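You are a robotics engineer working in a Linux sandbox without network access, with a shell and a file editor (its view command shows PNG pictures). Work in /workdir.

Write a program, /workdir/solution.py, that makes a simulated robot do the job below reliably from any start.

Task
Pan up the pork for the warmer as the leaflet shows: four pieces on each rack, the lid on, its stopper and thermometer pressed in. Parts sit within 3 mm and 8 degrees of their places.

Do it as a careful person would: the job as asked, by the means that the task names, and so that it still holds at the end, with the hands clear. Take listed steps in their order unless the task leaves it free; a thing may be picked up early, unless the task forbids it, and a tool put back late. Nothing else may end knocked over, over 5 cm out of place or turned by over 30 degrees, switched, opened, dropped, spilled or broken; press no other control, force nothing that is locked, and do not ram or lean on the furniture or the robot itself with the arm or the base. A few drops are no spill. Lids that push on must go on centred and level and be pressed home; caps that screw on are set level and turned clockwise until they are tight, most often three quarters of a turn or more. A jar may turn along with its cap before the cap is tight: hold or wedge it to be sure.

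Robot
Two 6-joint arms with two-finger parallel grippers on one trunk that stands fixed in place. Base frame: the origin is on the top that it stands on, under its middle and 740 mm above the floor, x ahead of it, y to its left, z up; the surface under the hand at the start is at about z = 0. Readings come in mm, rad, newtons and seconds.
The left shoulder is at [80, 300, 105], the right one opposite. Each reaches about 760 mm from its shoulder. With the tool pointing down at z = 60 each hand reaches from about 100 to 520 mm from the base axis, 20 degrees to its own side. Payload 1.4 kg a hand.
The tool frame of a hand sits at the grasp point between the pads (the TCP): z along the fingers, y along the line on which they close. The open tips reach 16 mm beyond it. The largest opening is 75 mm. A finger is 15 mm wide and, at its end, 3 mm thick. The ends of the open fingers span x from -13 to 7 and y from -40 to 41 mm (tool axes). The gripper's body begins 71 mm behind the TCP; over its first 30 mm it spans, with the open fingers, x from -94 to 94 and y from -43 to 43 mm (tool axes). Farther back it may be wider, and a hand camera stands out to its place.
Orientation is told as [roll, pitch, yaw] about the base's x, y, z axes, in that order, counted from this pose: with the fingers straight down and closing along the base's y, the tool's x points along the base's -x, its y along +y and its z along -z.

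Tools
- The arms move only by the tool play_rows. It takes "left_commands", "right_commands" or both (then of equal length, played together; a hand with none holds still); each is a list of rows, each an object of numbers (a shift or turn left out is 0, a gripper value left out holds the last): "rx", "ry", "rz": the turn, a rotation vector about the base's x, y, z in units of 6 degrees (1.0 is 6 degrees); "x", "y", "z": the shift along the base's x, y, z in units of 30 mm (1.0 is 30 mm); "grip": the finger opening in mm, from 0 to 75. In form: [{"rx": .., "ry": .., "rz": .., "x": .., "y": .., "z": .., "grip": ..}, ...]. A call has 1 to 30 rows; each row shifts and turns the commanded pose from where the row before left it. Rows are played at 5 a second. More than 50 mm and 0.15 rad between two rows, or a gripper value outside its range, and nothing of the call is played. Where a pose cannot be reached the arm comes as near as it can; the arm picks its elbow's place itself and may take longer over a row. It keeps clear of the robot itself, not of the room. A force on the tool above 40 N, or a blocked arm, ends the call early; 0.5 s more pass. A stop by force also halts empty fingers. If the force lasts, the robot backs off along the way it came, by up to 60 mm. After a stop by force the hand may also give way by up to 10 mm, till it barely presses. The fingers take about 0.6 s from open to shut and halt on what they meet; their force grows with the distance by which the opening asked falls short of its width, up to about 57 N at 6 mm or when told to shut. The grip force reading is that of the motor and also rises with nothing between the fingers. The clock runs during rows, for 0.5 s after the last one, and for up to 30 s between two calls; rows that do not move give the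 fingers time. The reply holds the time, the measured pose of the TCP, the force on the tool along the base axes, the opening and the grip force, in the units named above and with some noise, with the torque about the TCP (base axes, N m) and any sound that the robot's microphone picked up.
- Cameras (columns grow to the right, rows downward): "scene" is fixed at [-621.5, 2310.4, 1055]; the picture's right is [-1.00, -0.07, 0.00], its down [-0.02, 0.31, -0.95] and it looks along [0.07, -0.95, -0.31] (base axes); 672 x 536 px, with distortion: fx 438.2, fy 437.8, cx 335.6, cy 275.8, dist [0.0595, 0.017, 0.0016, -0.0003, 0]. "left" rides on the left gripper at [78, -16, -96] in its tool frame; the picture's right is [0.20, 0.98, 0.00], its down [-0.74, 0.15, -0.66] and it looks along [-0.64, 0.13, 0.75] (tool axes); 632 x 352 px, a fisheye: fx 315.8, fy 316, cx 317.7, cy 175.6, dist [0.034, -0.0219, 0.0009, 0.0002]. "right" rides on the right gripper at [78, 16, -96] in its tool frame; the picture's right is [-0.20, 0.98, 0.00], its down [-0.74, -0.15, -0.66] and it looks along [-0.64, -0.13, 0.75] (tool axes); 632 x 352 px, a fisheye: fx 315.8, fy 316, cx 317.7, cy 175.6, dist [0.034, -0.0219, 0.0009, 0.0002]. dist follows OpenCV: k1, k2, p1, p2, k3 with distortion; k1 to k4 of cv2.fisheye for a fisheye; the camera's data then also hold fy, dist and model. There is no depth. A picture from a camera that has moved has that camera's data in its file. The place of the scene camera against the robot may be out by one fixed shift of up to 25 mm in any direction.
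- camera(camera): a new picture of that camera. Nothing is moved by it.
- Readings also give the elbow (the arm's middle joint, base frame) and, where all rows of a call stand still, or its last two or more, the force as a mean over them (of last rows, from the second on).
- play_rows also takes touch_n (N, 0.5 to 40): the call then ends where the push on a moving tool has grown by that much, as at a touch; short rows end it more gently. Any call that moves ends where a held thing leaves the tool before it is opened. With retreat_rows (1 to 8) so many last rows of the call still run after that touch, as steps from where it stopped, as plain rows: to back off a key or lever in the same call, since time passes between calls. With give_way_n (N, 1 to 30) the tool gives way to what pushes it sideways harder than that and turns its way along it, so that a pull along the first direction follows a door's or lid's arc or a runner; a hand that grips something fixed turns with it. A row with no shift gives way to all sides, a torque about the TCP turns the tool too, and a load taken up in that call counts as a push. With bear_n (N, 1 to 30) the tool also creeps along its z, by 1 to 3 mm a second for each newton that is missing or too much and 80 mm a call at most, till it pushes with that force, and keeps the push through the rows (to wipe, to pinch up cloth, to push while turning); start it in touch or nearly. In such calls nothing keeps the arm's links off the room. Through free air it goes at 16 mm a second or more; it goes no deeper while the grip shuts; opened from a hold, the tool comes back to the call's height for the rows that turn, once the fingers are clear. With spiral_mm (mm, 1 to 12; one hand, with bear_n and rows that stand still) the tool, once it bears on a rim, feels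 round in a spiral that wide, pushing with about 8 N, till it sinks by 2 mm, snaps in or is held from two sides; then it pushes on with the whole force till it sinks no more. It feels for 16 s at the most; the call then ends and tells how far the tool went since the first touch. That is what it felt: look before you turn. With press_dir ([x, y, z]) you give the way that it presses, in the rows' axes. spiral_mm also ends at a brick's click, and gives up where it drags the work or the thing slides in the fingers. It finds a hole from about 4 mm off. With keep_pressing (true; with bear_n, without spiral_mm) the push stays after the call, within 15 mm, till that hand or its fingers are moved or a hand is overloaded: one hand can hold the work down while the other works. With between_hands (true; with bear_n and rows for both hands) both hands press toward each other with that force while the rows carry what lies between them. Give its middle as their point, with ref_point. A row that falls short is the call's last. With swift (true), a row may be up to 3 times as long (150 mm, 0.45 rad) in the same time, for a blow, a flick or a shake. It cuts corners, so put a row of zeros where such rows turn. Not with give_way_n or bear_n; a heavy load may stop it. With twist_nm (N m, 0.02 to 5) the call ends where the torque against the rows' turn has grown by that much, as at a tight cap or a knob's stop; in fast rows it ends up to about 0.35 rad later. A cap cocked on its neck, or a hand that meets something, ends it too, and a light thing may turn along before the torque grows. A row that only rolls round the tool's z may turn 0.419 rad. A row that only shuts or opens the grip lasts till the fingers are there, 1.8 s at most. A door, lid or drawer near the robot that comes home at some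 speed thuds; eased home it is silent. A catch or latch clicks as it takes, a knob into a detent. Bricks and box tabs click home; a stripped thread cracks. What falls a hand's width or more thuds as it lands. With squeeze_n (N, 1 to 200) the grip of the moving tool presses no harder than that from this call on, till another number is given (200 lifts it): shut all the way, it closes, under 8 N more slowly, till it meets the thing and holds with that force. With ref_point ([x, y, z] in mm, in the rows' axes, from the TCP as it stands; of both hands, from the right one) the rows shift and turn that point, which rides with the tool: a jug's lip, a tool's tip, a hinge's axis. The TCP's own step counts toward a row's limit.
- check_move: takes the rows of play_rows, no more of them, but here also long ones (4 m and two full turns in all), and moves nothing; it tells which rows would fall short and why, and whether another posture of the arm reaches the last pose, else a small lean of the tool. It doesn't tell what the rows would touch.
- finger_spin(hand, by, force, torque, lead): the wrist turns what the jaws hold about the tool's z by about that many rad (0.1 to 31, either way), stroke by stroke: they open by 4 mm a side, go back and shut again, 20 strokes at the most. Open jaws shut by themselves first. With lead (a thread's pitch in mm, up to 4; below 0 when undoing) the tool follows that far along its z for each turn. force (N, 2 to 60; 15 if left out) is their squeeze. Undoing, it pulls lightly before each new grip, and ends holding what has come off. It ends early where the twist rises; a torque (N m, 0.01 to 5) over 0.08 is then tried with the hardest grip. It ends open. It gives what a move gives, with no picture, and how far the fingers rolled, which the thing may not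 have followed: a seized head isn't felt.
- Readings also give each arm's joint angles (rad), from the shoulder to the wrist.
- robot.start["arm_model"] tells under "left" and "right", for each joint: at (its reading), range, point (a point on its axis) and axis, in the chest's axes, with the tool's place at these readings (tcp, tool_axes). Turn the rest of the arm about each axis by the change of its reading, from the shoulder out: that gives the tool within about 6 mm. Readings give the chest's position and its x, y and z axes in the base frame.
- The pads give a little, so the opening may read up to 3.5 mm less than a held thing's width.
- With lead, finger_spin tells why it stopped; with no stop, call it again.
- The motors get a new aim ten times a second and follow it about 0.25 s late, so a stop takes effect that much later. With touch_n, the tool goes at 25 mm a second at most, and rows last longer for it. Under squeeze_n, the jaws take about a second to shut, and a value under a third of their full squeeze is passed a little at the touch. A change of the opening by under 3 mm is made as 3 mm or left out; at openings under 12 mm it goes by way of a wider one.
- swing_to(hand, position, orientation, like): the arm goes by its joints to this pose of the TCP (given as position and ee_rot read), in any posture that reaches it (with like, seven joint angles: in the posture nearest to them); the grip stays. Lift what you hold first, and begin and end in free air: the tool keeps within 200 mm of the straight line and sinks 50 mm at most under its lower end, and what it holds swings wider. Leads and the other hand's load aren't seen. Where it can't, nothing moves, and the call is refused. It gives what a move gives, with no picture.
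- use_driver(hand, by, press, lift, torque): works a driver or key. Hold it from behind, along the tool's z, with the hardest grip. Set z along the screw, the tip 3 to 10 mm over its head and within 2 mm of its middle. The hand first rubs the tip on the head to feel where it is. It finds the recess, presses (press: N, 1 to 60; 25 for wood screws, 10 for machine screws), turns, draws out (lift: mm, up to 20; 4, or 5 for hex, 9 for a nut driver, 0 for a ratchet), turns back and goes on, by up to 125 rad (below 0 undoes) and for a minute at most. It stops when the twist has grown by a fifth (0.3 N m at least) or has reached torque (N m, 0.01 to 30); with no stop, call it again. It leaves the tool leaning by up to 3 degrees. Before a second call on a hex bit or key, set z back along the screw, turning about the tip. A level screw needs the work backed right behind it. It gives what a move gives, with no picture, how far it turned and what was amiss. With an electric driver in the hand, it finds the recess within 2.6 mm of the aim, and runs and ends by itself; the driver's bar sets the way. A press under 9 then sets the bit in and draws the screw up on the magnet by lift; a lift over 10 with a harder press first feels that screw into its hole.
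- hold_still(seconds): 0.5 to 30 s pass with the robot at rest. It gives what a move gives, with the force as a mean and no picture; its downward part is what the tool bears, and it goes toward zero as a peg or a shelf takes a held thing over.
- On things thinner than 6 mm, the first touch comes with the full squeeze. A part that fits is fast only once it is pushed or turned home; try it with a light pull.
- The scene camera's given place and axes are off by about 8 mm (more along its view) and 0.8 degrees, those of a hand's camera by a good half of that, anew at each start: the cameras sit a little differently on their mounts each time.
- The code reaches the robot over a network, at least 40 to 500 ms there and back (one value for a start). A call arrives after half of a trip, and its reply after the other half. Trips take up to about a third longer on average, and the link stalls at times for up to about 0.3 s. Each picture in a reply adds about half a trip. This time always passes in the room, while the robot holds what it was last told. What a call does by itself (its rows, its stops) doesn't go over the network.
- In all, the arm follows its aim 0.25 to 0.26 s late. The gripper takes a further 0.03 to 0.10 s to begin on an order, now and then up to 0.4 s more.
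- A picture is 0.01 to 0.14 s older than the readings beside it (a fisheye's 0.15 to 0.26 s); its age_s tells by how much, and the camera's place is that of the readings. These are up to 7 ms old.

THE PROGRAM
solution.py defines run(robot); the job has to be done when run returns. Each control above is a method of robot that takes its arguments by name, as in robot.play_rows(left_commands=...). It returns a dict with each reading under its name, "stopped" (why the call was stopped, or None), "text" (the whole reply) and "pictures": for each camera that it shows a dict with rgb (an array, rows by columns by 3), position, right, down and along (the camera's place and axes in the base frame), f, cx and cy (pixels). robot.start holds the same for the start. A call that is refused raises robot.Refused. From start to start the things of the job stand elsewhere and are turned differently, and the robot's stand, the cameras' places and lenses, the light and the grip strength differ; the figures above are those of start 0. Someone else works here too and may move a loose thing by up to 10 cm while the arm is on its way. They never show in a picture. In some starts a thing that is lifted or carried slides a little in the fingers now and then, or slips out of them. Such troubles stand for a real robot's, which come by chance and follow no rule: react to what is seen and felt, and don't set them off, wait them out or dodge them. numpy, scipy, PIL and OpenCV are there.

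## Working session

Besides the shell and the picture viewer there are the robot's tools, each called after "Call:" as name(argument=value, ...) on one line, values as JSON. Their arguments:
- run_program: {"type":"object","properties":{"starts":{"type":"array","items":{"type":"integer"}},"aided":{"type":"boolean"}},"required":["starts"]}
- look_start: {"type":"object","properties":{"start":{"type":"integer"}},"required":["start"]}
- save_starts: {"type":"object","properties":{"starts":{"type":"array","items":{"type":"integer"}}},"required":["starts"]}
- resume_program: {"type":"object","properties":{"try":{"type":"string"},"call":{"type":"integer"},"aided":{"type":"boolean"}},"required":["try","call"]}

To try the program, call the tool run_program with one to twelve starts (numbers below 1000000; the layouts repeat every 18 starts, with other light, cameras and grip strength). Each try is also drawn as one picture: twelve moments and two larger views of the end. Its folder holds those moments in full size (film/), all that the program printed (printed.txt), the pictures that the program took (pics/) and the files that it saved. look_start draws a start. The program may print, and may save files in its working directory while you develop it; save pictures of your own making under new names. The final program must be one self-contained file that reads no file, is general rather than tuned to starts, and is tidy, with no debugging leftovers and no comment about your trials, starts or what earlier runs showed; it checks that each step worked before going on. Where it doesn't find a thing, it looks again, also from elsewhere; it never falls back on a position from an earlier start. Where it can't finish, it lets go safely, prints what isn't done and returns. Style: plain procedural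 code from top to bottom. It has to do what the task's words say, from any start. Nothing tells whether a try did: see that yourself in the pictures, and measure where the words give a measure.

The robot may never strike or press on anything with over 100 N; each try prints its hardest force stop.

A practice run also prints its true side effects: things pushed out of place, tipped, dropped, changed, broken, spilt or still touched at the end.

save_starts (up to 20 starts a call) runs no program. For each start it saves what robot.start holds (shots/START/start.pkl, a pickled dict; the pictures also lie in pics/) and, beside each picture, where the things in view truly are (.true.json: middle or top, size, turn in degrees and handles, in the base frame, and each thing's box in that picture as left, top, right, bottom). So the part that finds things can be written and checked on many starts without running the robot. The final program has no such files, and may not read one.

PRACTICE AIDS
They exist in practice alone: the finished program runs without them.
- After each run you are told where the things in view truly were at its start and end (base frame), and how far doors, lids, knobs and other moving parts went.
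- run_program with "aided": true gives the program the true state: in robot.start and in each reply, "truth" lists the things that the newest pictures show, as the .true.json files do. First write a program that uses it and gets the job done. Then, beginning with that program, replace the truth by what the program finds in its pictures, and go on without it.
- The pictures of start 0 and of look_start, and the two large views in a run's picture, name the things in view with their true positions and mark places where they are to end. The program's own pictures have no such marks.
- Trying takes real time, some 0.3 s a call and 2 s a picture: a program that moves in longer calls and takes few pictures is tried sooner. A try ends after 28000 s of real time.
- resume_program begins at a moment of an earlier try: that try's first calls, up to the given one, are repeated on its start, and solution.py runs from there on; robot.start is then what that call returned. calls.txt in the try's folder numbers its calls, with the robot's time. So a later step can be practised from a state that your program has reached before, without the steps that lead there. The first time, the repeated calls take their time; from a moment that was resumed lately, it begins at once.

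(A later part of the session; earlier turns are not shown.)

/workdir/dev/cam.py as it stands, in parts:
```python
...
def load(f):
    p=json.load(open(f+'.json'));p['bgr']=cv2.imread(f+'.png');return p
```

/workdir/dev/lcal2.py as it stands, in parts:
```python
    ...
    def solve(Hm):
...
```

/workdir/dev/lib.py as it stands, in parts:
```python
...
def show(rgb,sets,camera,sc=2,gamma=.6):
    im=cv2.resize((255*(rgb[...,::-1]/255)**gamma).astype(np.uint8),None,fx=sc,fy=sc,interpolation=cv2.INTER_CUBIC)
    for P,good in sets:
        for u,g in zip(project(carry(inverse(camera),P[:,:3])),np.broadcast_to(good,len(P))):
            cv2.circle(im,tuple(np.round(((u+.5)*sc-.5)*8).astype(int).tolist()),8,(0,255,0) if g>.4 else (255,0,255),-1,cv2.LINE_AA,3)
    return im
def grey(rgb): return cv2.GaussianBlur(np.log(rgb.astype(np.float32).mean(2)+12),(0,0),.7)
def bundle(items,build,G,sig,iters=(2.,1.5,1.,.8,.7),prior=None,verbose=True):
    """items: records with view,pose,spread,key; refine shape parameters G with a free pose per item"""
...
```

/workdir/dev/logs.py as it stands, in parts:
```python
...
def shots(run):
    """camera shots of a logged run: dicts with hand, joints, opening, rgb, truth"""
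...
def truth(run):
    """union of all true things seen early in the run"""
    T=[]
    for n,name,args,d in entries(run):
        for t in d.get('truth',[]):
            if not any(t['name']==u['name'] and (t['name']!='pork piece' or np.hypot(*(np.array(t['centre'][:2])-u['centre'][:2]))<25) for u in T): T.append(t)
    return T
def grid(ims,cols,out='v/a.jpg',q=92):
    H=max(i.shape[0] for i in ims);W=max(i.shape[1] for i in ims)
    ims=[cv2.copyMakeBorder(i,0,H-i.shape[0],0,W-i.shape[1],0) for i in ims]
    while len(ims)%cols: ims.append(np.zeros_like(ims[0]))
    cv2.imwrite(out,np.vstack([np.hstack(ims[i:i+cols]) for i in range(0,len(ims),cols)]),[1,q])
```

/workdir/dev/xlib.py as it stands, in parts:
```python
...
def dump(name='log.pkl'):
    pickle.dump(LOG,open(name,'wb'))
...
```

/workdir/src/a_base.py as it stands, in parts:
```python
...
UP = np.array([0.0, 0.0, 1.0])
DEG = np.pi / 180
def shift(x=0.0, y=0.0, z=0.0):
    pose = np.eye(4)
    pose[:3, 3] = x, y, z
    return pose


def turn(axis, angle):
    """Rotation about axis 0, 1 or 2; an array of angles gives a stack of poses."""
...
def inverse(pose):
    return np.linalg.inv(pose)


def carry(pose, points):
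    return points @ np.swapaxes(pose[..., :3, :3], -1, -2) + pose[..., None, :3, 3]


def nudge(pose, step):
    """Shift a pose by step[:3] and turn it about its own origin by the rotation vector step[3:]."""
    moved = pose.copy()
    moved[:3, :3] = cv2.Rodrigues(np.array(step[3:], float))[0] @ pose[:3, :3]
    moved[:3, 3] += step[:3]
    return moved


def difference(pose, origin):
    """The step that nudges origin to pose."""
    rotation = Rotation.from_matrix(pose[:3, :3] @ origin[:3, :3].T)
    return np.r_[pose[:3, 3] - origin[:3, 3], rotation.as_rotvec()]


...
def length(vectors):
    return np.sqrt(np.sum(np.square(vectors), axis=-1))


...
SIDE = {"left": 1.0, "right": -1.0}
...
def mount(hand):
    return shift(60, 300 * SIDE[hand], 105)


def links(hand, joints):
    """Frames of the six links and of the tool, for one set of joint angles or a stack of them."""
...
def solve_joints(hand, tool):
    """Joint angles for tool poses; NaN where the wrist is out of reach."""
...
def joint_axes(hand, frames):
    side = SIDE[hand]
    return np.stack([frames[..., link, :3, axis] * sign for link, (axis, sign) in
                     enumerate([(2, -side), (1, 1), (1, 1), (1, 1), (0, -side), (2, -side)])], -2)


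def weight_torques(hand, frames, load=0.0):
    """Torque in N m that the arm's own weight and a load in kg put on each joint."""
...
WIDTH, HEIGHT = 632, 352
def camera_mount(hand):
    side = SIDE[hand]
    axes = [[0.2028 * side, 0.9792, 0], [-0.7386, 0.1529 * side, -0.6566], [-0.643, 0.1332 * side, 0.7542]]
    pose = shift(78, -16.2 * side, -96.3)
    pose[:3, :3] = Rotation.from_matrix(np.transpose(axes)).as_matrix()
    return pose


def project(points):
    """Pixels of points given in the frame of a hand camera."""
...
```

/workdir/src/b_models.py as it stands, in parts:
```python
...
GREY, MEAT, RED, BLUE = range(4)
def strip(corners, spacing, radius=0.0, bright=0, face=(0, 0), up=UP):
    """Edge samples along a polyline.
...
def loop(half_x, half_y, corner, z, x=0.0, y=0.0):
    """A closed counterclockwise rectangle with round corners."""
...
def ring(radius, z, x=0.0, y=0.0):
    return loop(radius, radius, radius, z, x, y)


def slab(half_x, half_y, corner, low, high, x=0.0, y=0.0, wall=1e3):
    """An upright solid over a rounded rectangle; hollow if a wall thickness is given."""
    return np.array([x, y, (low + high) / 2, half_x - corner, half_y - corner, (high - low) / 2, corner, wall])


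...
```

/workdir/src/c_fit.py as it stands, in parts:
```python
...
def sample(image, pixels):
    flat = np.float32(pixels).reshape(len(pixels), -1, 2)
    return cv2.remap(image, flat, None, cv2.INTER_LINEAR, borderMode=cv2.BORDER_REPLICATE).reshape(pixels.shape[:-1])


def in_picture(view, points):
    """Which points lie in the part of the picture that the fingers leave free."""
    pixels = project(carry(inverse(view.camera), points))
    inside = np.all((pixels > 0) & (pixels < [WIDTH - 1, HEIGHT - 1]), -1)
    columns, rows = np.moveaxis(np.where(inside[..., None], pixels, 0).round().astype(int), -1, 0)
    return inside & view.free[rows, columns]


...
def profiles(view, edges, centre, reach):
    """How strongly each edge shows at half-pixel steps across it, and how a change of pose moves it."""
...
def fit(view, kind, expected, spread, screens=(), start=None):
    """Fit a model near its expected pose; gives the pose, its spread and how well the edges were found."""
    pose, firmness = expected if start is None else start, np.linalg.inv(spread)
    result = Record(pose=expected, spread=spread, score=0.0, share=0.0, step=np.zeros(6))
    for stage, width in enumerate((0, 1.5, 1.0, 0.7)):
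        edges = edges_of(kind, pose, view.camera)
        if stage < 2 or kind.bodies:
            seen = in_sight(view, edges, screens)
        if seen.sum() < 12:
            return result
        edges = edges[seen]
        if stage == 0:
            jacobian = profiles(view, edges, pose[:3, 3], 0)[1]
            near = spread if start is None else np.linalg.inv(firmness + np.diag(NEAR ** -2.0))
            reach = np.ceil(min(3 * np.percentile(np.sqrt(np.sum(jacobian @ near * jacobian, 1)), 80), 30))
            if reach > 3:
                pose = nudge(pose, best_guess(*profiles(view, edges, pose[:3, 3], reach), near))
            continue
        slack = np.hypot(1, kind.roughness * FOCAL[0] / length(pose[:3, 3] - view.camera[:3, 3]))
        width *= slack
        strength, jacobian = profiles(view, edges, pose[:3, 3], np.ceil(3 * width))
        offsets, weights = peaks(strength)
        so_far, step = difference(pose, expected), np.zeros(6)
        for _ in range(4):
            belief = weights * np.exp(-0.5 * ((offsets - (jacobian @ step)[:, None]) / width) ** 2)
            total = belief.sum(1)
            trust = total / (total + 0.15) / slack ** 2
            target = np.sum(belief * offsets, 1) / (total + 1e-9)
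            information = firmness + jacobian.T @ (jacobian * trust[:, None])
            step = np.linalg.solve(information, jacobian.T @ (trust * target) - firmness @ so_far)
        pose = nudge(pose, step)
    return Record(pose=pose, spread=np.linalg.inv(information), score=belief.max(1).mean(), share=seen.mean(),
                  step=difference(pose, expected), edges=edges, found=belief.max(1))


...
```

View /workdir/v/a.jpg

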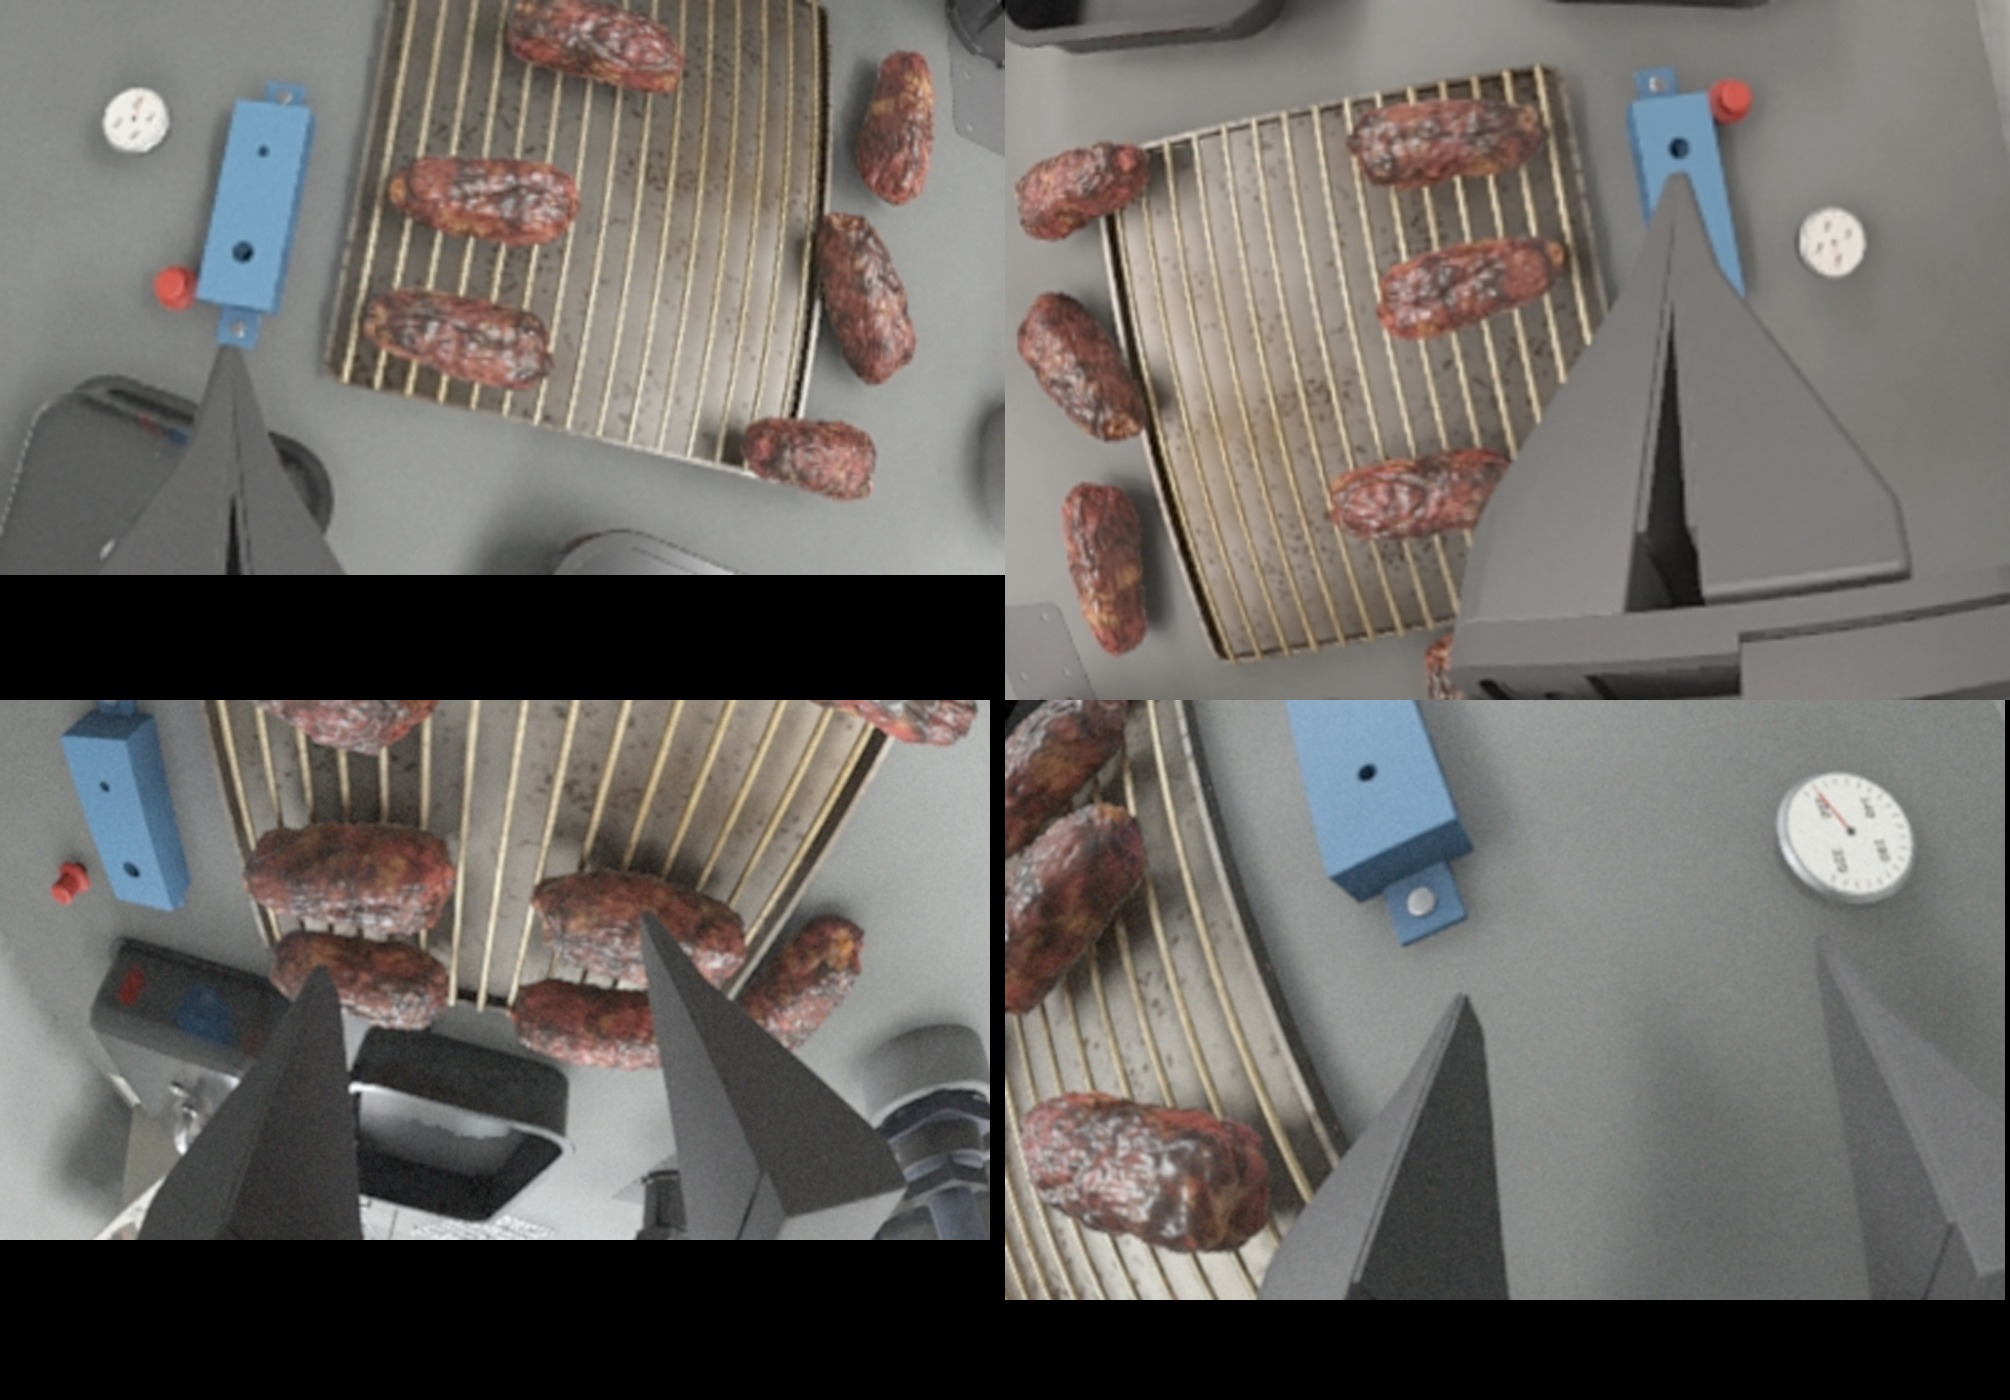

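```bash
cd /workdir; cat >> src/b_models.py <<'E'
def model(name, slabs, edges=(), bodies=(), channel=GREY, roughness=0.3, spacing=3.0, needed=0.45, period=np.pi):
    return Record(name=name, slabs=np.array(slabs), edges=np.vstack([np.zeros((0, 14)), *edges]), bodies=list(bodies),
                  channel=channel, roughness=roughness, spacing=spacing, needed=needed, period=period)


def rack_model(name, deck, half_width):
    """Wires along x at the height deck, raised cross bars, a tab in the middle and four legs."""
    edges = [strip([(-128, y, deck), (128, y, deck)], 20, 1.2) for y in np.linspace(-60, 60, 11)]
    for x, rise in ((-134.3, 7.3), (-73.7, 7.3), (73.7, 7.3), (134.3, 7.3), (-134.3, 0), (134.3, 0)):
        edges.append(strip([(x, -56, deck + rise), (x, 56, deck + rise)], 5 if rise else 10, 1.5))
    edges.append(strip([(0, -22, deck + 31), (0, 22, deck + 31)], 4, 2))
    slabs = [slab(136, 62, 0, deck - 2, deck + 1.5), slab(2, 25, 0, deck, deck + 33)]
    slabs += [slab(1.5, 62, 0, deck, deck + 9, x) for x in (-134.3, -73.7, 73.7, 134.3)]
    slabs += [slab(2, 2, 0, 0, deck, x, y) for x in (-116, 116) for y in (2 - half_width, half_width - 2)]
    return model(name, slabs, edges)


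LOW_DECK, TALL_DECK = 7.5, 60.5
PAN = model("pan", [slab(158, 92, 39, 55, 60, wall=8), slab(153, 87, 34, 30, 55, wall=7),
                    slab(148, 82, 30, 0, 30, wall=7), slab(145, 80, 30, 0, 2)],
            [strip(loop(150, 84, 31, 60), 7, bright=1), strip(loop(158, 92, 39, 60), 7)])
LOW_RACK = rack_model("low rack", LOW_DECK, 62.5)
TALL_RACK = rack_model("tall rack", TALL_DECK, 76)
LID = model("lid", [slab(157, 91, 39, 0, 9), slab(149, 83, 30, 9, 45), slab(144, 78, 26, 45, 79),
                    slab(42, 6, 6, 79, 113)],
            [strip(loop(157, 90.6, 39, 7), 9, face=(1, 0.1)), strip(loop(140, 74, 24, 72), 9, face=(1, 0.8)),
             strip(loop(130, 64, 13, 77), 12), strip([(-24, 0, 107.5), (24, 0, 107.5)], 4, 5),
             strip(ring(11.3, 80, -74), 3.5, bright=-1), strip(ring(4.8, 80, -74), 3, bright=1),
             strip(ring(9.3, 80, 74), 3.5, bright=-1)], needed=0.35)
GRATE = model("grate", [slab(152, 140, 4, 0, 18)],
              [strip([(-146, y, 16.5), (146, y, 16.5)], 20, 1.5) for y in np.linspace(-129.5, 129.5, 15)]
              + [strip(loop(152, 140, 4, 14), 8)], needed=0.35)


E
cat > src/d_search.py <<'E'
# ------------------------------------------------------------------ searching a picture

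CELL = 6.0
DIRECTIONS = np.arange(12) * np.pi / 12


def ground(centre, radius, z, cell):
    """A level square grid of points, indexed by x and then by y."""
    steps = np.arange(-radius, radius, cell) + cell / 2
    x, y = np.meshgrid(centre[0] + steps, centre[1] + steps, indexing="ij")
    return np.stack([x, y, np.full_like(x, z)], -1)


def edge_maps(view, centre, radius, z):
    """Per cell of a level plane and per direction: how clearly a step up, a step down or a bar shows."""
    points = ground(centre, radius, z, CELL / 2)
    seen = in_picture(view, points) & (length(points - view.camera[:3, 3]) < 750)
    flat = sample(view.images[GREY], project(carry(inverse(view.camera), points)))
    dx, dy, dxx, dyy, dxy = (cv2.Sobel(flat, -1, in_y, in_x, scale=0.25)
                             for in_x, in_y in ((1, 0), (0, 1), (2, 0), (0, 2), (1, 1)))
    slope, twist = np.hypot(dx, dy) + 1e-6, np.hypot(dxx - dyy, 2 * dxy) + 1e-6
    step_size = np.tanh(slope / 0.15) * seen
    bar_size = np.tanh(np.maximum(twist - dxx - dyy, 0) / 0.4) * seen
    maps = []
    for angle in DIRECTIONS.tolist():
        cosine = (dx * np.float32(np.cos(angle)) + dy * np.float32(np.sin(angle))) / slope
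        double = ((dyy - dxx) * np.float32(np.cos(2 * angle)) - 2 * dxy * np.float32(np.sin(2 * angle))) / twist
        layers = [size * np.maximum(1 - (1 - agreement) / fade, 0) for size, agreement, fade in
                  ((step_size, cosine, 0.1), (step_size, -cosine, 0.1), (bar_size, double, 0.4))]
        maps.append([cv2.dilate(layer, np.ones((4, 4)))[1::2, 1::2] for layer in layers])
    maps = np.array(maps)
    maps = np.concatenate([maps, maps[:, :2].max(1, keepdims=True)], 1)
    return maps - 0.6 * maps.mean(0)


def search(view, kind, centre, radius, floor=0.0, count=3, cache=None):
    """The level poses within radius of centre that best explain the edges in a picture."""
    cache = {} if cache is None else cache
    margin, size = 34, 2 * round(radius / CELL)
    edges = kind.edges[::max(len(kind.edges) // 110, 1)]
    levels = (np.round((edges[:, 2] + floor) / 16 + 0.01) * 16).tolist()
    for z in set(levels) - set(cache):
        cache[z] = edge_maps(view, centre, (size / 2 + margin) * CELL, z)
    normals = np.cross(edges[:, 3:6], UP)
    polarity = np.sign(np.sum(normals * edges[:, 6:9], 1))
    yaws = np.arange(0, kind.period, 4 * DEG)
    scores = np.zeros((len(yaws), size, size), np.float32)
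    for score, yaw in zip(scores, yaws):
        cells = np.rint(carry(turn(2, yaw), edges[:, :3])[:, :2] / CELL).astype(int) + margin
        facing = np.rint((np.arctan2(normals[:, 1], normals[:, 0]) + yaw + np.pi * (polarity < 0)) * 12 / np.pi) % 24
        layers = np.where(edges[:, 12] > 0, 2, np.where(polarity == 0, 3, facing // 12))
        for (i, j), z, direction, layer in zip(cells.tolist(), levels, (facing % 12).astype(int), layers.astype(int)):
            score += cache[z][direction, layer, i:i + size, j:j + size]
    best, best_yaw, poses = scores.max(0), yaws[scores.argmax(0)], []
    for _ in range(count):
        i, j = np.unravel_index(best.argmax(), best.shape)
        x, y = centre[:2] + (np.array([i, j]) - size / 2 + 0.5) * CELL
        poses.append(shift(x, y, floor) @ turn(2, best_yaw[i, j]))
        best[max(i - 3, 0):i + 4, max(j - 3, 0):j + 4] = -np.inf
    return poses


E
cat > src/e_filter.py <<'E'
# ------------------------------------------------------------------ the estimate of arms and things

# An arm's errors: joint offsets, joint give per N m, a drift that fades with posture, and its mount.
OFFSETS, GIVE, DRIFT, BASE = slice(0, 6), slice(6, 12), slice(12, 18), slice(18, 24)
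USUAL_ERRORS = np.r_[np.zeros(6), np.array([0, 0.04, 0.05, 0.42, 0.6, 1.0]) * DEG, np.zeros(12)]
ERROR_SIZES = np.r_[np.r_[[2.0] * 6, 0.001, 0.03, 0.03, 0.2, 0.3, 0.7, [0.08] * 6] * DEG, 4, 4, 4, [0.8 * DEG] * 3]
ON_TABLE = np.array([200, 200, 0.3, 0.1 * DEG, 0.1 * DEG, 1.0])


def new_world(robot):
    arms = {hand: Record(hand=hand, errors=USUAL_ERRORS.copy(), slot=slice(24 * index, 24 * index + 24),
                         camera=camera_mount(hand), held=None, last_look=np.zeros(6))
            for index, hand in enumerate(SIDE)}
    return Record(robot=robot, arms=arms, things=[], spread=np.diag(np.tile(ERROR_SIZES, 2) ** 2))


def joint_errors(arm, joints):
    torques = weight_torques(arm.hand, links(arm.hand, joints), arm.held.kind.mass if arm.held else 0.0)
    return arm.errors[OFFSETS] + arm.errors[DRIFT] + arm.errors[GIVE] * torques


def mount_error(arm):
    return nudge(mount(arm.hand), arm.errors[BASE]) @ inverse(mount(arm.hand))


def true_links(arm, joints):
    """Where the links truly are at these joint readings."""
    return mount_error(arm) @ links(arm.hand, joints + joint_errors(arm, joints))


def joints_for(arm, tool):
    """The joint readings at which the tool truly has this pose."""
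    joints = solve_joints(arm.hand, inverse(mount_error(arm)) @ tool)
    return joints - joint_errors(arm, joints)


def aim(view):
    view.camera = true_links(view.arm, view.joints)[6] @ view.arm.camera


def add_thing(world, kind, pose, sizes):
    count = len(world.spread)
    world.spread = np.pad(world.spread, (0, 6))
    thing = Record(kind=kind, slot=slice(count, count + 6))
    world.things.append(thing)
    forget(world, thing, pose, sizes)
    return thing


def forget(world, thing, pose, sizes):
    """Start a thing's estimate anew at this pose."""
    thing.pose = pose
    world.spread[thing.slot] = world.spread[:, thing.slot] = 0
    world.spread[thing.slot, thing.slot] = np.diag(np.square(sizes))


def fade_drift(world, view):
    """The part of an arm's error that belongs to one posture is forgotten as the arm moves on."""
    arm = view.arm
    kept = np.exp(-length(view.joints - arm.last_look) / 1.2)
    arm.last_look = view.joints
    arm.errors[DRIFT] *= kept
    index = np.arange(arm.slot.start, arm.slot.stop)[DRIFT]
    world.spread[index] *= kept
    world.spread[:, index] *= kept
    world.spread[index, index] += (1 - kept ** 2) * ERROR_SIZES[DRIFT] ** 2
    aim(view)


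def expectation(world, view, thing):
    """How the estimate's errors shift a thing in the eye of a camera, and the spread of that shift."""
    hand, centre = view.arm.hand, thing.pose[:3, 3]
    frames = true_links(view.arm, view.joints)
    axes = joint_axes(hand, frames)
    by_joint = np.hstack([np.cross(axes, centre - frames[:6, :3, 3]), axes]).T
    by_mount = np.eye(6)
    by_mount[:3, 3:] = np.cross(np.eye(3), centre - mount(hand)[:3, 3]).T
    effect = np.zeros((6, len(world.spread)))
    effect[:, thing.slot] = np.eye(6)
    effect[:, view.arm.slot] = -np.hstack([by_joint, by_joint * weight_torques(hand, frames), by_joint, by_mount])
    return effect, effect @ world.spread @ effect.T + fit_noise(thing.kind, centre - view.camera[:3, 3])


def fit_noise(kind, ray):
    """What a fit to one picture may be off by, for the model is not exact; most of it along the ray."""
    span = length(kind.slabs[:, 3:5] + kind.slabs[:, 6:7]).max()
    error = kind.roughness + length(ray) / 2000
    noise = np.diag(np.square([error] * 3 + [2 * error / span] * 2 + [error / span]))
    noise[:3, :3] += np.outer(ray, ray) * (error / span) ** 2
    return noise


def absorb(world, effect, spread, found):
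    """Kalman update with a fit that was made under this spread."""
    gain = np.linalg.solve(spread, effect @ world.spread).T
    change = gain @ found.step
    world.spread -= gain @ (spread - found.spread) @ gain.T
    for arm in world.arms.values():
        arm.errors += change[arm.slot]
    for thing in world.things:
        thing.pose = nudge(thing.pose, change[thing.slot])


def free_pixels(arm, opening):
    """The part of the picture that the gripper does not cover."""
    free = np.ones((HEIGHT, WIDTH), np.uint8)
    parts = [FINGER[rows] * [1, side, 1] + [0, side * opening / 2, 0] for side in (1, -1) for rows in FINGER_PARTS]
    for corners in parts + [loop(45, 48, 0, -60, -38)[::7], loop(45, 48, 0, -75, -38)[::7]]:
        shares = np.linspace(0, 1, 5)[:, None, None, None]
        dense = (shares * corners + (1 - shares) * corners[:, None]).reshape(-1, 3)
        cv2.fillConvexPoly(free, cv2.convexHull(project(carry(inverse(arm.camera), dense)).astype(np.int32)), 0)
    return cv2.erode(free, np.ones((9, 9)), borderValue=0) > 0


FINGER = np.array([(6.7, 0, 16), (6.7, 2.6, 16), (-5.5, 0, 16), (-5.5, 2.6, 16),
                   (6.7, 0, -10.4), (6.7, 7.5, -10.4), (-27, 0, -10.4), (-27, 7.5, -10.4),
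                   (6.7, 2, -53.3), (6.7, 25.5, -53.3), (-64, 2, -53.3), (-64, 25.5, -53.3),
                   (6.7, 2, -72), (6.7, 25.5, -72), (-64, 2, -72), (-64, 25.5, -72)])
FINGER_PARTS = slice(0, 8), slice(4, 16)


def finger_model(opening):
    edges = []
    for side in (1, -1):
        corners = FINGER * [1, side, 1] + [0, side * opening / 2, 0]
        edges += [strip(corners[[0, 1, 5, 9]], 2, bright=-side, up=(1, 0, 0)),
                  strip([(-5.6, side * opening / 2, 15.3), (-48, side * (opening / 2 + 2.2), -34.6)], 3,
                        bright=side, up=(1, 0, 0))]
    return model("fingers", [], edges)


def make_view(arm, joints, opening, rgb):
    view = Record(arm=arm, joints=joints, free=free_pixels(arm, opening), images=channels(rgb))
    aim(view)
    return view


def channels(rgb):
    return [cv2.GaussianBlur(np.log(rgb.astype(np.float32).mean(2) + 12), (0, 0), 0.7)]


E
cat > dev/s1.py <<'E'
from lib import *
import time,sys
NAME={'pan':'small roaster pan','low rack':'low pan rack','tall rack':'tall pan rack','lid':'domed pan lid','grate':'cooling grate'}
def tpose(t): return shift(*t['centre'][:2],0)@turn(2,t['yaw']*DEG)
s=int(sys.argv[1]);run=f'runs/006_start{s}';S=shots(run);T={t['name']:t for t in truth(run)}
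w=new_world(None);ims=[];t0=time.time();ts=0
for v in S:
    view=make_view(w.arms[v['hand']],v['joints'],v['opening'],v['rgb']);cache={};sets=[]
    c=view.camera[:3,3]+view.camera[:3,2]*view.camera[2,3]*.8;out=''
    for kind in(GRATE,LID,PAN,TALL_RACK,LOW_RACK):
        t1=time.time();P=search(view,kind,c,330,cache=cache);ts+=time.time()-t1
        sp=np.diag(np.array([50,50,10,3*DEG,3*DEG,.3])**2)
        R=[fit(view,kind,p,sp,start=p) for p in P];r=max(R,key=lambda r:r.score*r.share**.5)
        e=length(r.pose[:2,3]-T[NAME[kind.name]]['centre'][:2]);e0=length(P[0][:2,3]-T[NAME[kind.name]]['centre'][:2])
        out+=f'{kind.name[:4]} {r.score:.2f} {r.share:.2f} {e0:3.0f} {e:3.0f} {"*" if e<50 else " "}| '
        if r.score*r.share**.5>.3: sets.append((r.edges,r.found))
    print(v['n'],out);im=show(v['rgb'],sets,view.camera,1);im[~view.free]//=2;ims.append(im)
print(time.time()-t0,ts)
grid([ims[i] for i in(2,4,5,7,10,12,13,14,17,18,19,16)],3)
E
python3 dev/s1.py 12
```

```text
4 grat 0.28 0.46 205 897  | lid 0.31 0.63 753 758  | pan 0.40 0.85 615 608  | tall 0.12 0.74 905 913  | low  0.12 0.86 979 898  | 
7 grat 0.24 0.66 424 408  | lid 0.30 0.53 747 761  | pan 0.40 0.61 740 739  | tall 0.08 0.89 1121 1128  | low  0.06 0.96 1051 1051  | 
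10 grat 0.68 0.87  19  14 *| lid 0.43 0.74 417 410  | pan 0.42 0.92 371 370  | tall 0.21 1.00 708 709  | low  0.27 1.00 737 735  | 
13 grat 0.74 0.98  12  17 *| lid 0.42 0.70 427 466  | pan 0.42 1.00 388 394  | tall 0.23 1.00 728 738  | low  0.25 0.96 783 785  | 
16 grat 0.77 0.78  29  18 *| lid 0.39 0.68 442 437  | pan 0.35 0.76 380 378  | tall 0.25 0.87 701 696  | low  0.31 0.96 631 676  | 
19 grat 0.34 0.61 375  98  | lid 0.68 0.74  25  15 *| pan 0.64 0.70 267  17 *| tall 0.17 0.73 657 653  | low  0.24 0.75 615 617  | 
22 grat 0.60 0.66  52  22 *| lid 0.48 0.58 452 403  | pan 0.31 0.88 459 458  | tall 0.25 0.99 771 773  | low  0.23 1.00 730 738  | 
25 grat 0.71 0.53  78   8 *| lid 0.41 0.51 419 417  | pan 0.39 0.74 282 414  | tall 0.23 0.77 704 706  | low  0.25 0.76 760 751  | 
28 grat 0.19 0.68 289 286  | lid 0.12 0.64 836 1088  | pan 0.25 0.68 589 591  | tall 0.06 0.66 1022 1022  | low  0.05 0.93 1080 1128  | 
31 grat 0.11 0.82 408 507  | lid 0.14 0.78 1175 1168  | pan 0.19 0.68 1205 1085  | tall 0.14 0.70 952 970  | low  0.14 0.78 893 900  | 
35 grat 0.20 0.87 631 638  | lid 0.28 0.61 292 293  | pan 0.46 0.73  38  49 *| tall 0.76 0.78 305 303  | low  0.68 0.85  11  11 *| 
38 grat 0.29 0.97 680 692  | lid 0.40 0.77 331 340  | pan 0.23 0.97 388 405  | tall 0.78 0.96   8   6 *| low  0.59 0.98 320 309  | 
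41 grat 0.73 0.93  18   8 *| lid 0.51 0.62  17   6 *| pan 0.41 0.83 269 324  | tall 0.21 1.00 649 644  | low  0.24 1.00 678 610  | 
44 grat 0.37 1.00 110 111  | lid 0.55 0.73   9   5 *| pan 0.39 0.88 276 280  | tall 0.14 1.00 592 582  | low  0.20 1.00 601 595  | 
47 grat 0.73 0.81   7  10 *| lid 0.48 0.52 326 357  | pan 0.51 0.64 370 371  | tall 0.26 0.83 683 680  | low  0.32 0.96 668 665  | 
50 grat 0.83 0.81   6   8 *| lid 0.56 0.53 383 353  | pan 0.50 0.73 333 339  | tall 0.22 0.98 680 687  | low  0.27 0.97 697 669  | 
53 grat 0.53 0.79  34  25 *| lid 0.46 0.61 171 341  | pan 0.86 0.57 306   6 *| tall 0.16 1.00 628 623  | low  0.24 1.00 662 671  | 
56 grat 0.70 0.73  16   6 *| lid 0.54 0.63 370   5 *| pan 0.46 0.81 257 277  | tall 0.20 0.96 633 626  | low  0.21 0.98 680 700  | 
59 grat 0.26 0.94 724 728  | lid 0.55 0.40 372   9 *| pan 0.40 0.52 402 266  | tall 0.79 0.80   8   7 *| low  0.70 1.00   9  10 *| 
62 grat 0.40 0.57 634 792  | lid 0.30 0.62 531 512  | pan 0.18 0.87 282 296  | tall 0.74 0.60 317   7 *| low  0.75 0.93   7   8 *| 
12.46213436126709 6.9881370067596436
```

```bash
cd /workdir; python3 - <<'E'
s=open('src/c_fit.py').read()
s=s.replace("""        strength, jacobian = profiles(view, edges, pose[:3, 3], np.ceil(3 * width))
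""","""        reach = np.ceil(5 * width)
        strength, jacobian = profiles(view, edges, pose[:3, 3], reach)
""")
s=s.replace("""    return Record(pose=pose, spread=np.linalg.inv(information), score=belief.max(1).mean(), share=seen.mean(),
                  step=difference(pose, expected), edges=edges, found=belief.max(1))
""","""    chance = min(weights.sum(1).mean() * 1.25 * width / (reach - 0.5), 0.8)
    step = difference(pose, expected)
    return Record(pose=pose, spread=np.linalg.inv(information), step=step, surprise=step @ firmness @ step,
                  score=(belief.max(1).mean() - chance) / (1 - chance), share=seen.mean(), edges=edges, found=belief.max(1))
""").replace("score=0.0, share=0.0, step=np.zeros(6))","score=0.0, share=0.0, surprise=0.0, step=np.zeros(6))")
open('src/c_fit.py','w').write(s)
E
cat > dev/s2.py <<'E'
from lib import *
import time,sys
NAME={'pan':'small roaster pan','low rack':'low pan rack','tall rack':'tall pan rack','lid':'domed pan lid','grate':'cooling grate'}
def tpose(t): return shift(*t['centre'][:2],0)@turn(2,t['yaw']*DEG)
def calibrate(s,verbose=False):
    run=f'runs/006_start{s}';S=shots(run);T={t['name']:t for t in truth(run)}
    w=new_world(None)
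    P=pickle.load(open(f'shots/{s}/start.pkl','rb'))
    for h,arm in w.arms.items():
        m=np.mean([grey(v['rgb']) for v in S if v['hand']==h and v['opening']>70],0)
        view=Record(camera=camera_mount(h),images=[m],free=np.ones((352,632),bool));view.free[295:]=0
        r=fit(view,finger_model(75),np.eye(4),np.diag(np.array([3,3,3,.008,.008,.008])**2))
        r=fit(view,finger_model(75),np.eye(4),np.diag(np.array([3,3,3,.008,.008,.008])**2),start=r.pose)
        arm.camera=inverse(r.pose)@camera_mount(h);print(s,h,'fingers',r.step*[1,1,1,57,57,57],round(r.score,2))
    V=[make_view(w.arms[v['hand']],v['joints'],v['opening'],v['rgb']) for v in S]
    for a,b in zip(V,S): a.rgb=b['rgb'];a.n=b['n']
    kinds=(GRATE,TALL_RACK,LOW_RACK,PAN,LID);det=[]
    for view in V:
        cache={};c=view.camera[:3,3]+view.camera[:3,2]*view.camera[2,3]*.8
        for kind in kinds[:3]:
            tp=tpose(T[NAME[kind.name]])
            if in_picture(view,carry(tp,kind.edges[:,:3])).mean()<.45 or length(tp[:3,3]-view.camera[:3,3])>650: continue
            sp=np.diag(np.array([50,50,10,3*DEG,3*DEG,.3])**2)
            r=max([fit(view,kind,p,sp,start=p) for p in search(view,kind,tp[:3,3],66,count=4)],key=lambda r:r.score)
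            if r.score>.45: det.append((r.score*r.share,view,kind,inverse(view.camera)@r.pose))
    th={k.name:add_thing(w,k,tpose(T[NAME[k.name]]),[.5,.5,.3,.002,.002,.4*DEG]) for k in kinds}
    for rep in range(2):
        w.spread=np.diag(np.r_[np.tile(ERROR_SIZES,2),[.5,.5,.3,.002,.002,.4*DEG]*5]**2)
        for q,view,kind,rel in sorted(det,key=lambda d:-d[0]):
            fade_drift(w,view);t=th[kind.name];H,Sp=expectation(w,view,t);st=view.camera@rel
            if st[:3,0]@t.pose[:3,0]<0: st=st@turn(2,np.pi)
            r=fit(view,kind,t.pose,Sp,start=st)
            if verbose: print(view.n,kind.name,round(r.score,2),round(r.surprise,1))
            if r.surprise<30 and r.score>.4: absorb(w,H,Sp,r)
    items=[]
    for view in V:
        fade_drift(w,view);out=''
        for t in w.things:
            if length(t.pose[:3,3]-view.camera[:3,3])>650: continue
            H,Sp=expectation(w,view,t);scr=[(o.pose,o.kind.slabs) for o in w.things if o is not t and o.kind in(PAN,LID)]
            r=fit(view,t.kind,t.pose,Sp,scr)
            if r.share<.25: continue
            out+=f'{t.kind.name[:4]} {r.score:.2f} {r.share:.2f} {r.surprise:.0f} | '
            if r.score>.3 and r.surprise<30: absorb(w,H,Sp,r);aim(view)
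        if verbose: print(view.n,out)
    for h,a in w.arms.items(): print(s,h,a.errors[:12]/DEG,a.errors[18:21],a.errors[21:]/DEG)
    return w,V,T
if __name__=='__main__':
    for s in sys.argv[1:]:
        w,V,T=calibrate(int(s),len(sys.argv)==2)
        pickle.dump((w,[Record(hand=v.arm.hand,camera=v.camera,n=v.n,rgb=v.rgb,free=v.free,joints=v.joints) for v in V],truth(f'runs/006_start{s}')),open(f'/tmp/cal{s}.pkl','wb'))
E
python3 dev/s2.py 12
```

```text
12 left fingers [-3.86  1.    1.31 -0.06  0.37  0.15] 0.75
12 right fingers [ 1.25 -2.36  1.79  0.46 -0.15 -0.15] 0.84
38 tall rack 0.72 1.3
62 low rack 0.67 4.8
50 grate 0.74 17.6
13 grate 0.63 2.8
59 tall rack 0.74 8.8
56 tall rack 0.56 3.4
35 low rack 0.69 1.8
59 low rack 0.52 91.5
10 grate 0.58 18.4
47 grate 0.62 6.0
16 grate 0.64 17.4
56 grate 0.62 6.3
41 grate 0.45 54.2
62 tall rack 0.67 3.5
56 low rack 0.58 7.8
41 tall rack 0.62 5.5
53 tall rack 0.48 10.8
25 grate 0.57 12.8
38 tall rack 0.72 0.1
62 low rack 0.67 1.7
50 grate 0.74 4.8
13 grate 0.62 0.3
59 tall rack 0.74 2.8
56 tall rack 0.56 2.5
35 low rack 0.69 1.4
59 low rack 0.52 82.3
10 grate 0.58 14.2
47 grate 0.62 3.7
16 grate 0.64 7.6
56 grate 0.63 4.3
41 grate 0.44 53.3
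62 tall rack 0.67 3.0
56 low rack 0.58 7.5
41 tall rack 0.62 5.1
53 tall rack 0.47 11.2
25 grate 0.57 12.3
4 
7 
10 grat 0.58 0.86 6 | 
13 grat 0.62 0.97 12 | 
16 grat 0.64 0.75 7 | pan 0.58 0.39 9 | 
19 grat 0.62 0.25 25 | pan 0.37 0.74 5 | lid 0.69 0.76 25 | 
22 grat 0.54 0.69 21 | pan 0.24 0.49 16 | 
25 grat 0.51 0.50 9 | pan 0.52 0.58 10 | 
28 
31 
35 tall 0.77 0.26 1 | low  0.70 0.78 0 | pan 0.79 0.66 8 | 
38 tall 0.72 0.97 0 | pan 0.74 0.60 1 | 
41 grat 0.65 0.92 9 | tall 0.62 0.56 4 | pan 0.74 0.44 0 | lid 0.53 0.63 1 | 
44 tall 0.66 0.43 6 | pan 0.68 0.62 6 | lid 0.58 0.74 3 | 
47 grat 0.62 0.81 5 | pan 0.57 0.47 3 | 
50 grat 0.73 0.82 6 | 
53 grat 0.50 0.86 15 | tall 0.48 0.71 2 | pan 0.81 0.57 2 | lid 0.56 0.46 6 | 
56 grat 0.64 0.79 9 | tall 0.56 0.99 2 | low  0.58 0.72 7 | pan 0.84 0.50 1 | lid 0.58 0.63 2 | 
59 tall 0.75 0.81 3 | low  0.63 1.00 1 | lid 0.56 0.45 10 | 
62 tall 0.68 0.61 4 | low  0.67 0.95 4 | 
12 left [-0.17  0.5   0.78 -1.46 -0.43  0.22 -0.    0.02  0.05  0.34  1.47  1.  ] [-2.23  1.36  4.89] [-0.56 -1.22  0.  ]
12 right [-0.76  0.97 -0.93 -0.56 -1.06 -1.48 -0.    0.09  0.06  0.12  0.38  1.  ] [-5.2   5.12  7.84] [ 0.21 -1.1  -0.23]
```

```bash
cd /workdir; export OMP_NUM_THREADS=1 OPENBLAS_NUM_THREADS=1; time (python3 dev/s2.py 0 1 2 3 5 6 > /tmp/a.txt & python3 dev/s2.py 7 9 12 14 16 17 > /tmp/b.txt; wait); cat /tmp/a.txt /tmp/b.txt
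```

```text
0 left fingers [-8.63 -2.49  1.07 -0.24  0.08  0.27] 0.62
0 right fingers [ 2.12 -1.9   0.58 -0.13  0.51  0.12] 0.81
0 left [-0.14  0.86 -0.68  4.07  2.93  0.39 -0.    0.03  0.05  0.14  0.81  1.  ] [14.59 -3.78 -3.22] [-0.51 -1.14 -0.5 ]
0 right [ 0.02  2.69 -0.05  3.57 -1.09  0.24  0.    0.02  0.05  0.48  0.7   1.  ] [14.48  2.53 15.13] [-0.74 -0.45  0.21]
1 left fingers [-5.02  0.83  7.93  0.51  0.11 -0.16] 0.75
1 right fingers [-9.34 -1.18  1.17  0.07  0.16  0.38] 0.87
1 left [ 0.17  0.71  0.38  0.71  1.67 -1.48 -0.   -0.02  0.05  0.31  1.14  1.  ] [ 4.32 -3.37  3.25] [-0.65 -1.11 -0.14]
1 right [ 0.77  0.75  1.55 -2.3   3.17 -0.32 -0.    0.05  0.05  0.17  0.78  1.  ] [-3.16 -0.72 15.45] [-0.04 -1.35  0.17]
2 left fingers [ 6.75 -0.06 -6.86  0.19  0.19  0.16] 0.81
2 right fingers [-2.89 -0.64  4.32 -0.13  0.89  0.08] 0.86
2 left [ 0.41 -0.14 -0.42  0.57  1.3  -5.1  -0.    0.04  0.05  0.67  0.72  1.  ] [ 2.57 -4.71  1.73] [-0.78 -0.15 -0.05]
2 right [-0.58  1.22  1.11  3.39  0.29 -1.85  0.    0.09  0.06  0.16  0.25  1.  ] [16.44  1.03  9.58] [-0.08 -1.48 -0.04]
3 left fingers [ 5.01 -6.05 -5.1   0.29  0.15  0.  ] 0.62
3 right fingers [ 0.45 -4.43  4.95  0.16  0.53 -0.03] 0.79
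3 left [-0.22 -0.13  0.66 -3.02 -0.75 -5.34 -0.    0.03  0.05  0.46  1.28  1.  ] [-10.17  -1.11   6.26] [-0.57 -0.45 -0.06]
3 right [-0.75  0.    1.59 -0.05 -1.48 -2.07  0.    0.06  0.06 -0.04  0.29  1.  ] [ 1.84 -0.29 16.28] [-0.82 -0.67 -0.32]
5 left fingers [ 7.11 -3.06 -2.81 -0.04 -0.24  0.14] 0.67
5 right fingers [ 0.21 -0.01  1.81  0.08  0.27  0.03] 0.78
5 left [-0.24  0.07 -0.41 -2.7  -1.67  3.8   0.    0.02  0.05  0.47  0.68  1.  ] [-11.75   6.55   2.43] [-0.18 -0.55  0.05]
5 right [-0.26  0.25  2.38 -1.81 -1.05  0.47  0.    0.04  0.06  0.13  0.53  1.  ] [-2.14 -3.72 18.38] [-0.65 -1.1  -0.29]
6 left fingers [-1.82  3.06 -3.04  0.51  0.43  0.11] 0.73
6 right fingers [-1.11 -1.75  1.47  0.19  0.36 -0.01] 0.8
6 left [ 0.1   0.35  0.5  -2.2   0.32  0.71 -0.    0.03  0.05  0.24  1.15  1.  ] [-7.75  0.45  6.68] [-0.47 -0.77 -0.07]
6 right [-0.14 -0.66  2.84 -0.82 -1.52 -4.14 -0.    0.11  0.06  0.07  0.77  1.  ] [ 3.84  0.42 16.89] [-0.2  -0.68 -0.43]
7 left fingers [-7.19 -4.9   3.33  0.37  0.23  0.1 ] 0.84
7 right fingers [-3.09  1.32 10.08 -0.2   0.36  0.22] 0.82
7 left [-0.02 -0.01 -0.07  1.41 -0.51 -1.3   0.    0.06  0.06  0.49  0.87  1.  ] [7.08 0.97 1.92] [-0.76 -0.58 -0.01]
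7 right [-0.57  0.77  1.72 -2.23 -0.66 -3.1   0.    0.06  0.06 -0.09  0.7   1.  ] [-5.47  1.32 14.56] [ 0.13 -1.29  0.  ]
9 left fingers [ 1.87  0.48 -0.4   0.18  0.41 -0.06] 0.8
9 right fingers [-6.21  2.09 -0.9   0.41  0.28 -0.21] 0.8
9 left [-0.24  0.85  0.29 -1.4  -0.44 -1.61 -0.    0.03  0.05  0.24  0.53  1.  ] [-3.75  0.4   1.4 ] [-0.61 -1.53 -0.17]
9 right [-0.86  0.68  1.25 -2.13 -0.73  0.08  0.    0.05  0.06  0.51  0.63  1.  ] [-4.88 -1.21 11.28] [-0.63 -1.34  0.38]
12 left fingers [-3.86  1.    1.31 -0.06  0.37  0.15] 0.75
12 right fingers [ 1.25 -2.36  1.79  0.46 -0.15 -0.15] 0.84
12 left [-0.17  0.5   0.78 -1.46 -0.43  0.22 -0.    0.02  0.05  0.34  1.47  1.  ] [-2.23  1.36  4.89] [-0.56 -1.22  0.  ]
12 right [-0.76  0.97 -0.93 -0.56 -1.06 -1.48 -0.    0.09  0.06  0.12  0.38  1.  ] [-5.2   5.12  7.84] [ 0.21 -1.1  -0.23]
14 left fingers [-1.77  0.31 -0.92  0.43  0.29  0.15] 0.75
14 right fingers [-4.   -0.73  1.51  0.14  0.4   0.04] 0.8
14 left [ 0.08  0.59  2.39 -2.28  0.51  4.64  0.    0.05  0.05  0.63  0.93  1.  ] [-0.48  1.79  7.85] [-0.66 -2.   -0.04]
14 right [ 0.04  0.98  1.29 -1.65  0.82 -3.53 -0.    0.06  0.05  0.36  0.51  1.  ] [-0.93  1.42 13.76] [-0.36 -1.08  0.09]
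16 left fingers [ 1.66  0.83 -0.22  0.29  0.21 -0.26] 0.79
16 right fingers [-1.42 -3.19 -1.4   0.04  0.03  0.17] 0.85
16 left [-0.15  0.14  0.01  1.17  0.77  0.45 -0.    0.09  0.05  0.78  0.52  1.  ] [ 8.06 -1.14  0.41] [-0.38 -0.62 -0.03]
16 right [ 1.15  0.34 -2.08 -0.83  2.06 -0.68 -0.    0.11  0.05  0.25  0.76  1.  ] [-3.93 -1.42  6.85] [-0.13 -0.66  0.28]
17 left fingers [-4.65  1.25  1.63  0.08  0.58 -0.08] 0.71
17 right fingers [ 0.04 -0.26 -6.17  0.31  0.51 -0.25] 0.78
17 left [-0.56  0.33 -0.2   0.73 -0.91 -0.87 -0.    0.02  0.05  0.31  0.31  1.  ] [ 3.08 -0.31 -1.48] [-0.22 -0.84 -0.1 ]
17 right [-0.52  0.16  0.8  -0.27 -1.26  1.21 -0.    0.06  0.05  0.46  0.63  1.  ] [-0.28 -2.32  9.65] [-0.6  -0.63 -0.17]
real	0m20.816s
user	0m39.446s
sys	0m0.919s
```

```bash
cd /workdir; cat > dev/b1.py <<'E'
from lib import *
import sys
STARTS=(0,1,2,3,5,6,7,9,12,14,16,17)
def load(s):
    w,V,T=pickle.load(open(f'/tmp/cal{s}.pkl','rb'))
    for v in V: v.images=[grey(v.rgb)]
    return w,V,T
def porks(T): return [(shift(*t['centre'])@turn(2,t['yaw']*DEG),slab(48,20,18,-18,18)[None]) for t in T if t['name']=='pork piece']
def collect(name,sizes,starts=STARTS,maxd=560,minscore=.3):
    items=[]
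    for s in starts:
        w,V,T=load(s);t=[t for t in w.things if t.kind.name==name][0]
        scr=[(o.pose,o.kind.slabs) for o in w.things if o is not t and o.kind.name in('pan','lid')]+porks(T)
        for v in V:
            if length(t.pose[:3,3]-v.camera[:3,3])>maxd: continue
            sp=np.diag(np.square(sizes));r=fit(v,t.kind,t.pose,sp,scr)
            if r.share>.45 and r.score>minscore: items.append(Record(view=v,pose=r.pose,spread=sp,key=0,screens=scr,s=s))
    return items
def rates(items,parts):
    n=np.cumsum([0]+[len(p) for p in parts]);tot=np.zeros(n[-1]);cnt=tot.copy()
    for it in items:
        if len(it.seen)==len(tot): tot[it.seen]+=it.found;cnt[it.seen]+=1
    print('rates',np.array([tot[a:b].sum()/max(cnt[a:b].sum(),1) for a,b in zip(n,n[1:])]))
def nstrip(c,n,*a,**k):
    c=np.array(c,float);return strip(c,length(np.diff(c,axis=0)).sum()/n,*a,**k)
if __name__=='__main__':
    items=collect('grate',[3,3,8,.01,.01,.01],STARTS[::2]);print(len(items))
    parts=lambda G:[nstrip([(-140,y,G['z']),(140,y,G['z'])],14,1.5) for y in np.linspace(-G['b'],G['b'],15)]+[nstrip(loop(152,140,4,G['oz']),140,face=(0,1)),nstrip(loop(G['ia'],G['ib'],4,G['oz']),140,bright=1)]
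    G=bundle(items,lambda G,k:np.vstack(parts(G)),dict(z=16.5,b=129.5,oz=14,ia=149,ib=137),{'*':3,'z':0},iters=(2,2,2,1.5,1.5,1,1,1,.7,.7,.7));rates(items,parts(G))
    print(np.mean([it.pose[2,3] for it in items]))
    grid([show(it.view.rgb,[(it.edges,it.found)],it.view.camera,1.6) for it in items[2:26:4]],2)
E
python3 dev/b1.py
```

```text
36
2 0.812; 2 0.857; 2 0.862; 1.5 0.84; 1.5 0.848; 1 0.811; 1 0.823; 1 0.826; 0.7 0.785; 0.7 0.789; 0.7 0.79; {'z': 16.5, 'b': 129.41, 'oz': 13.79, 'ia': 152.29, 'ib': 139.75}
rates [0.74 0.63 0.74 0.83 0.87 0.91 0.93 0.94 0.93 0.92 0.9  0.89 0.88 0.88 0.88 0.73 0.72]
-0.7335266960448864
```

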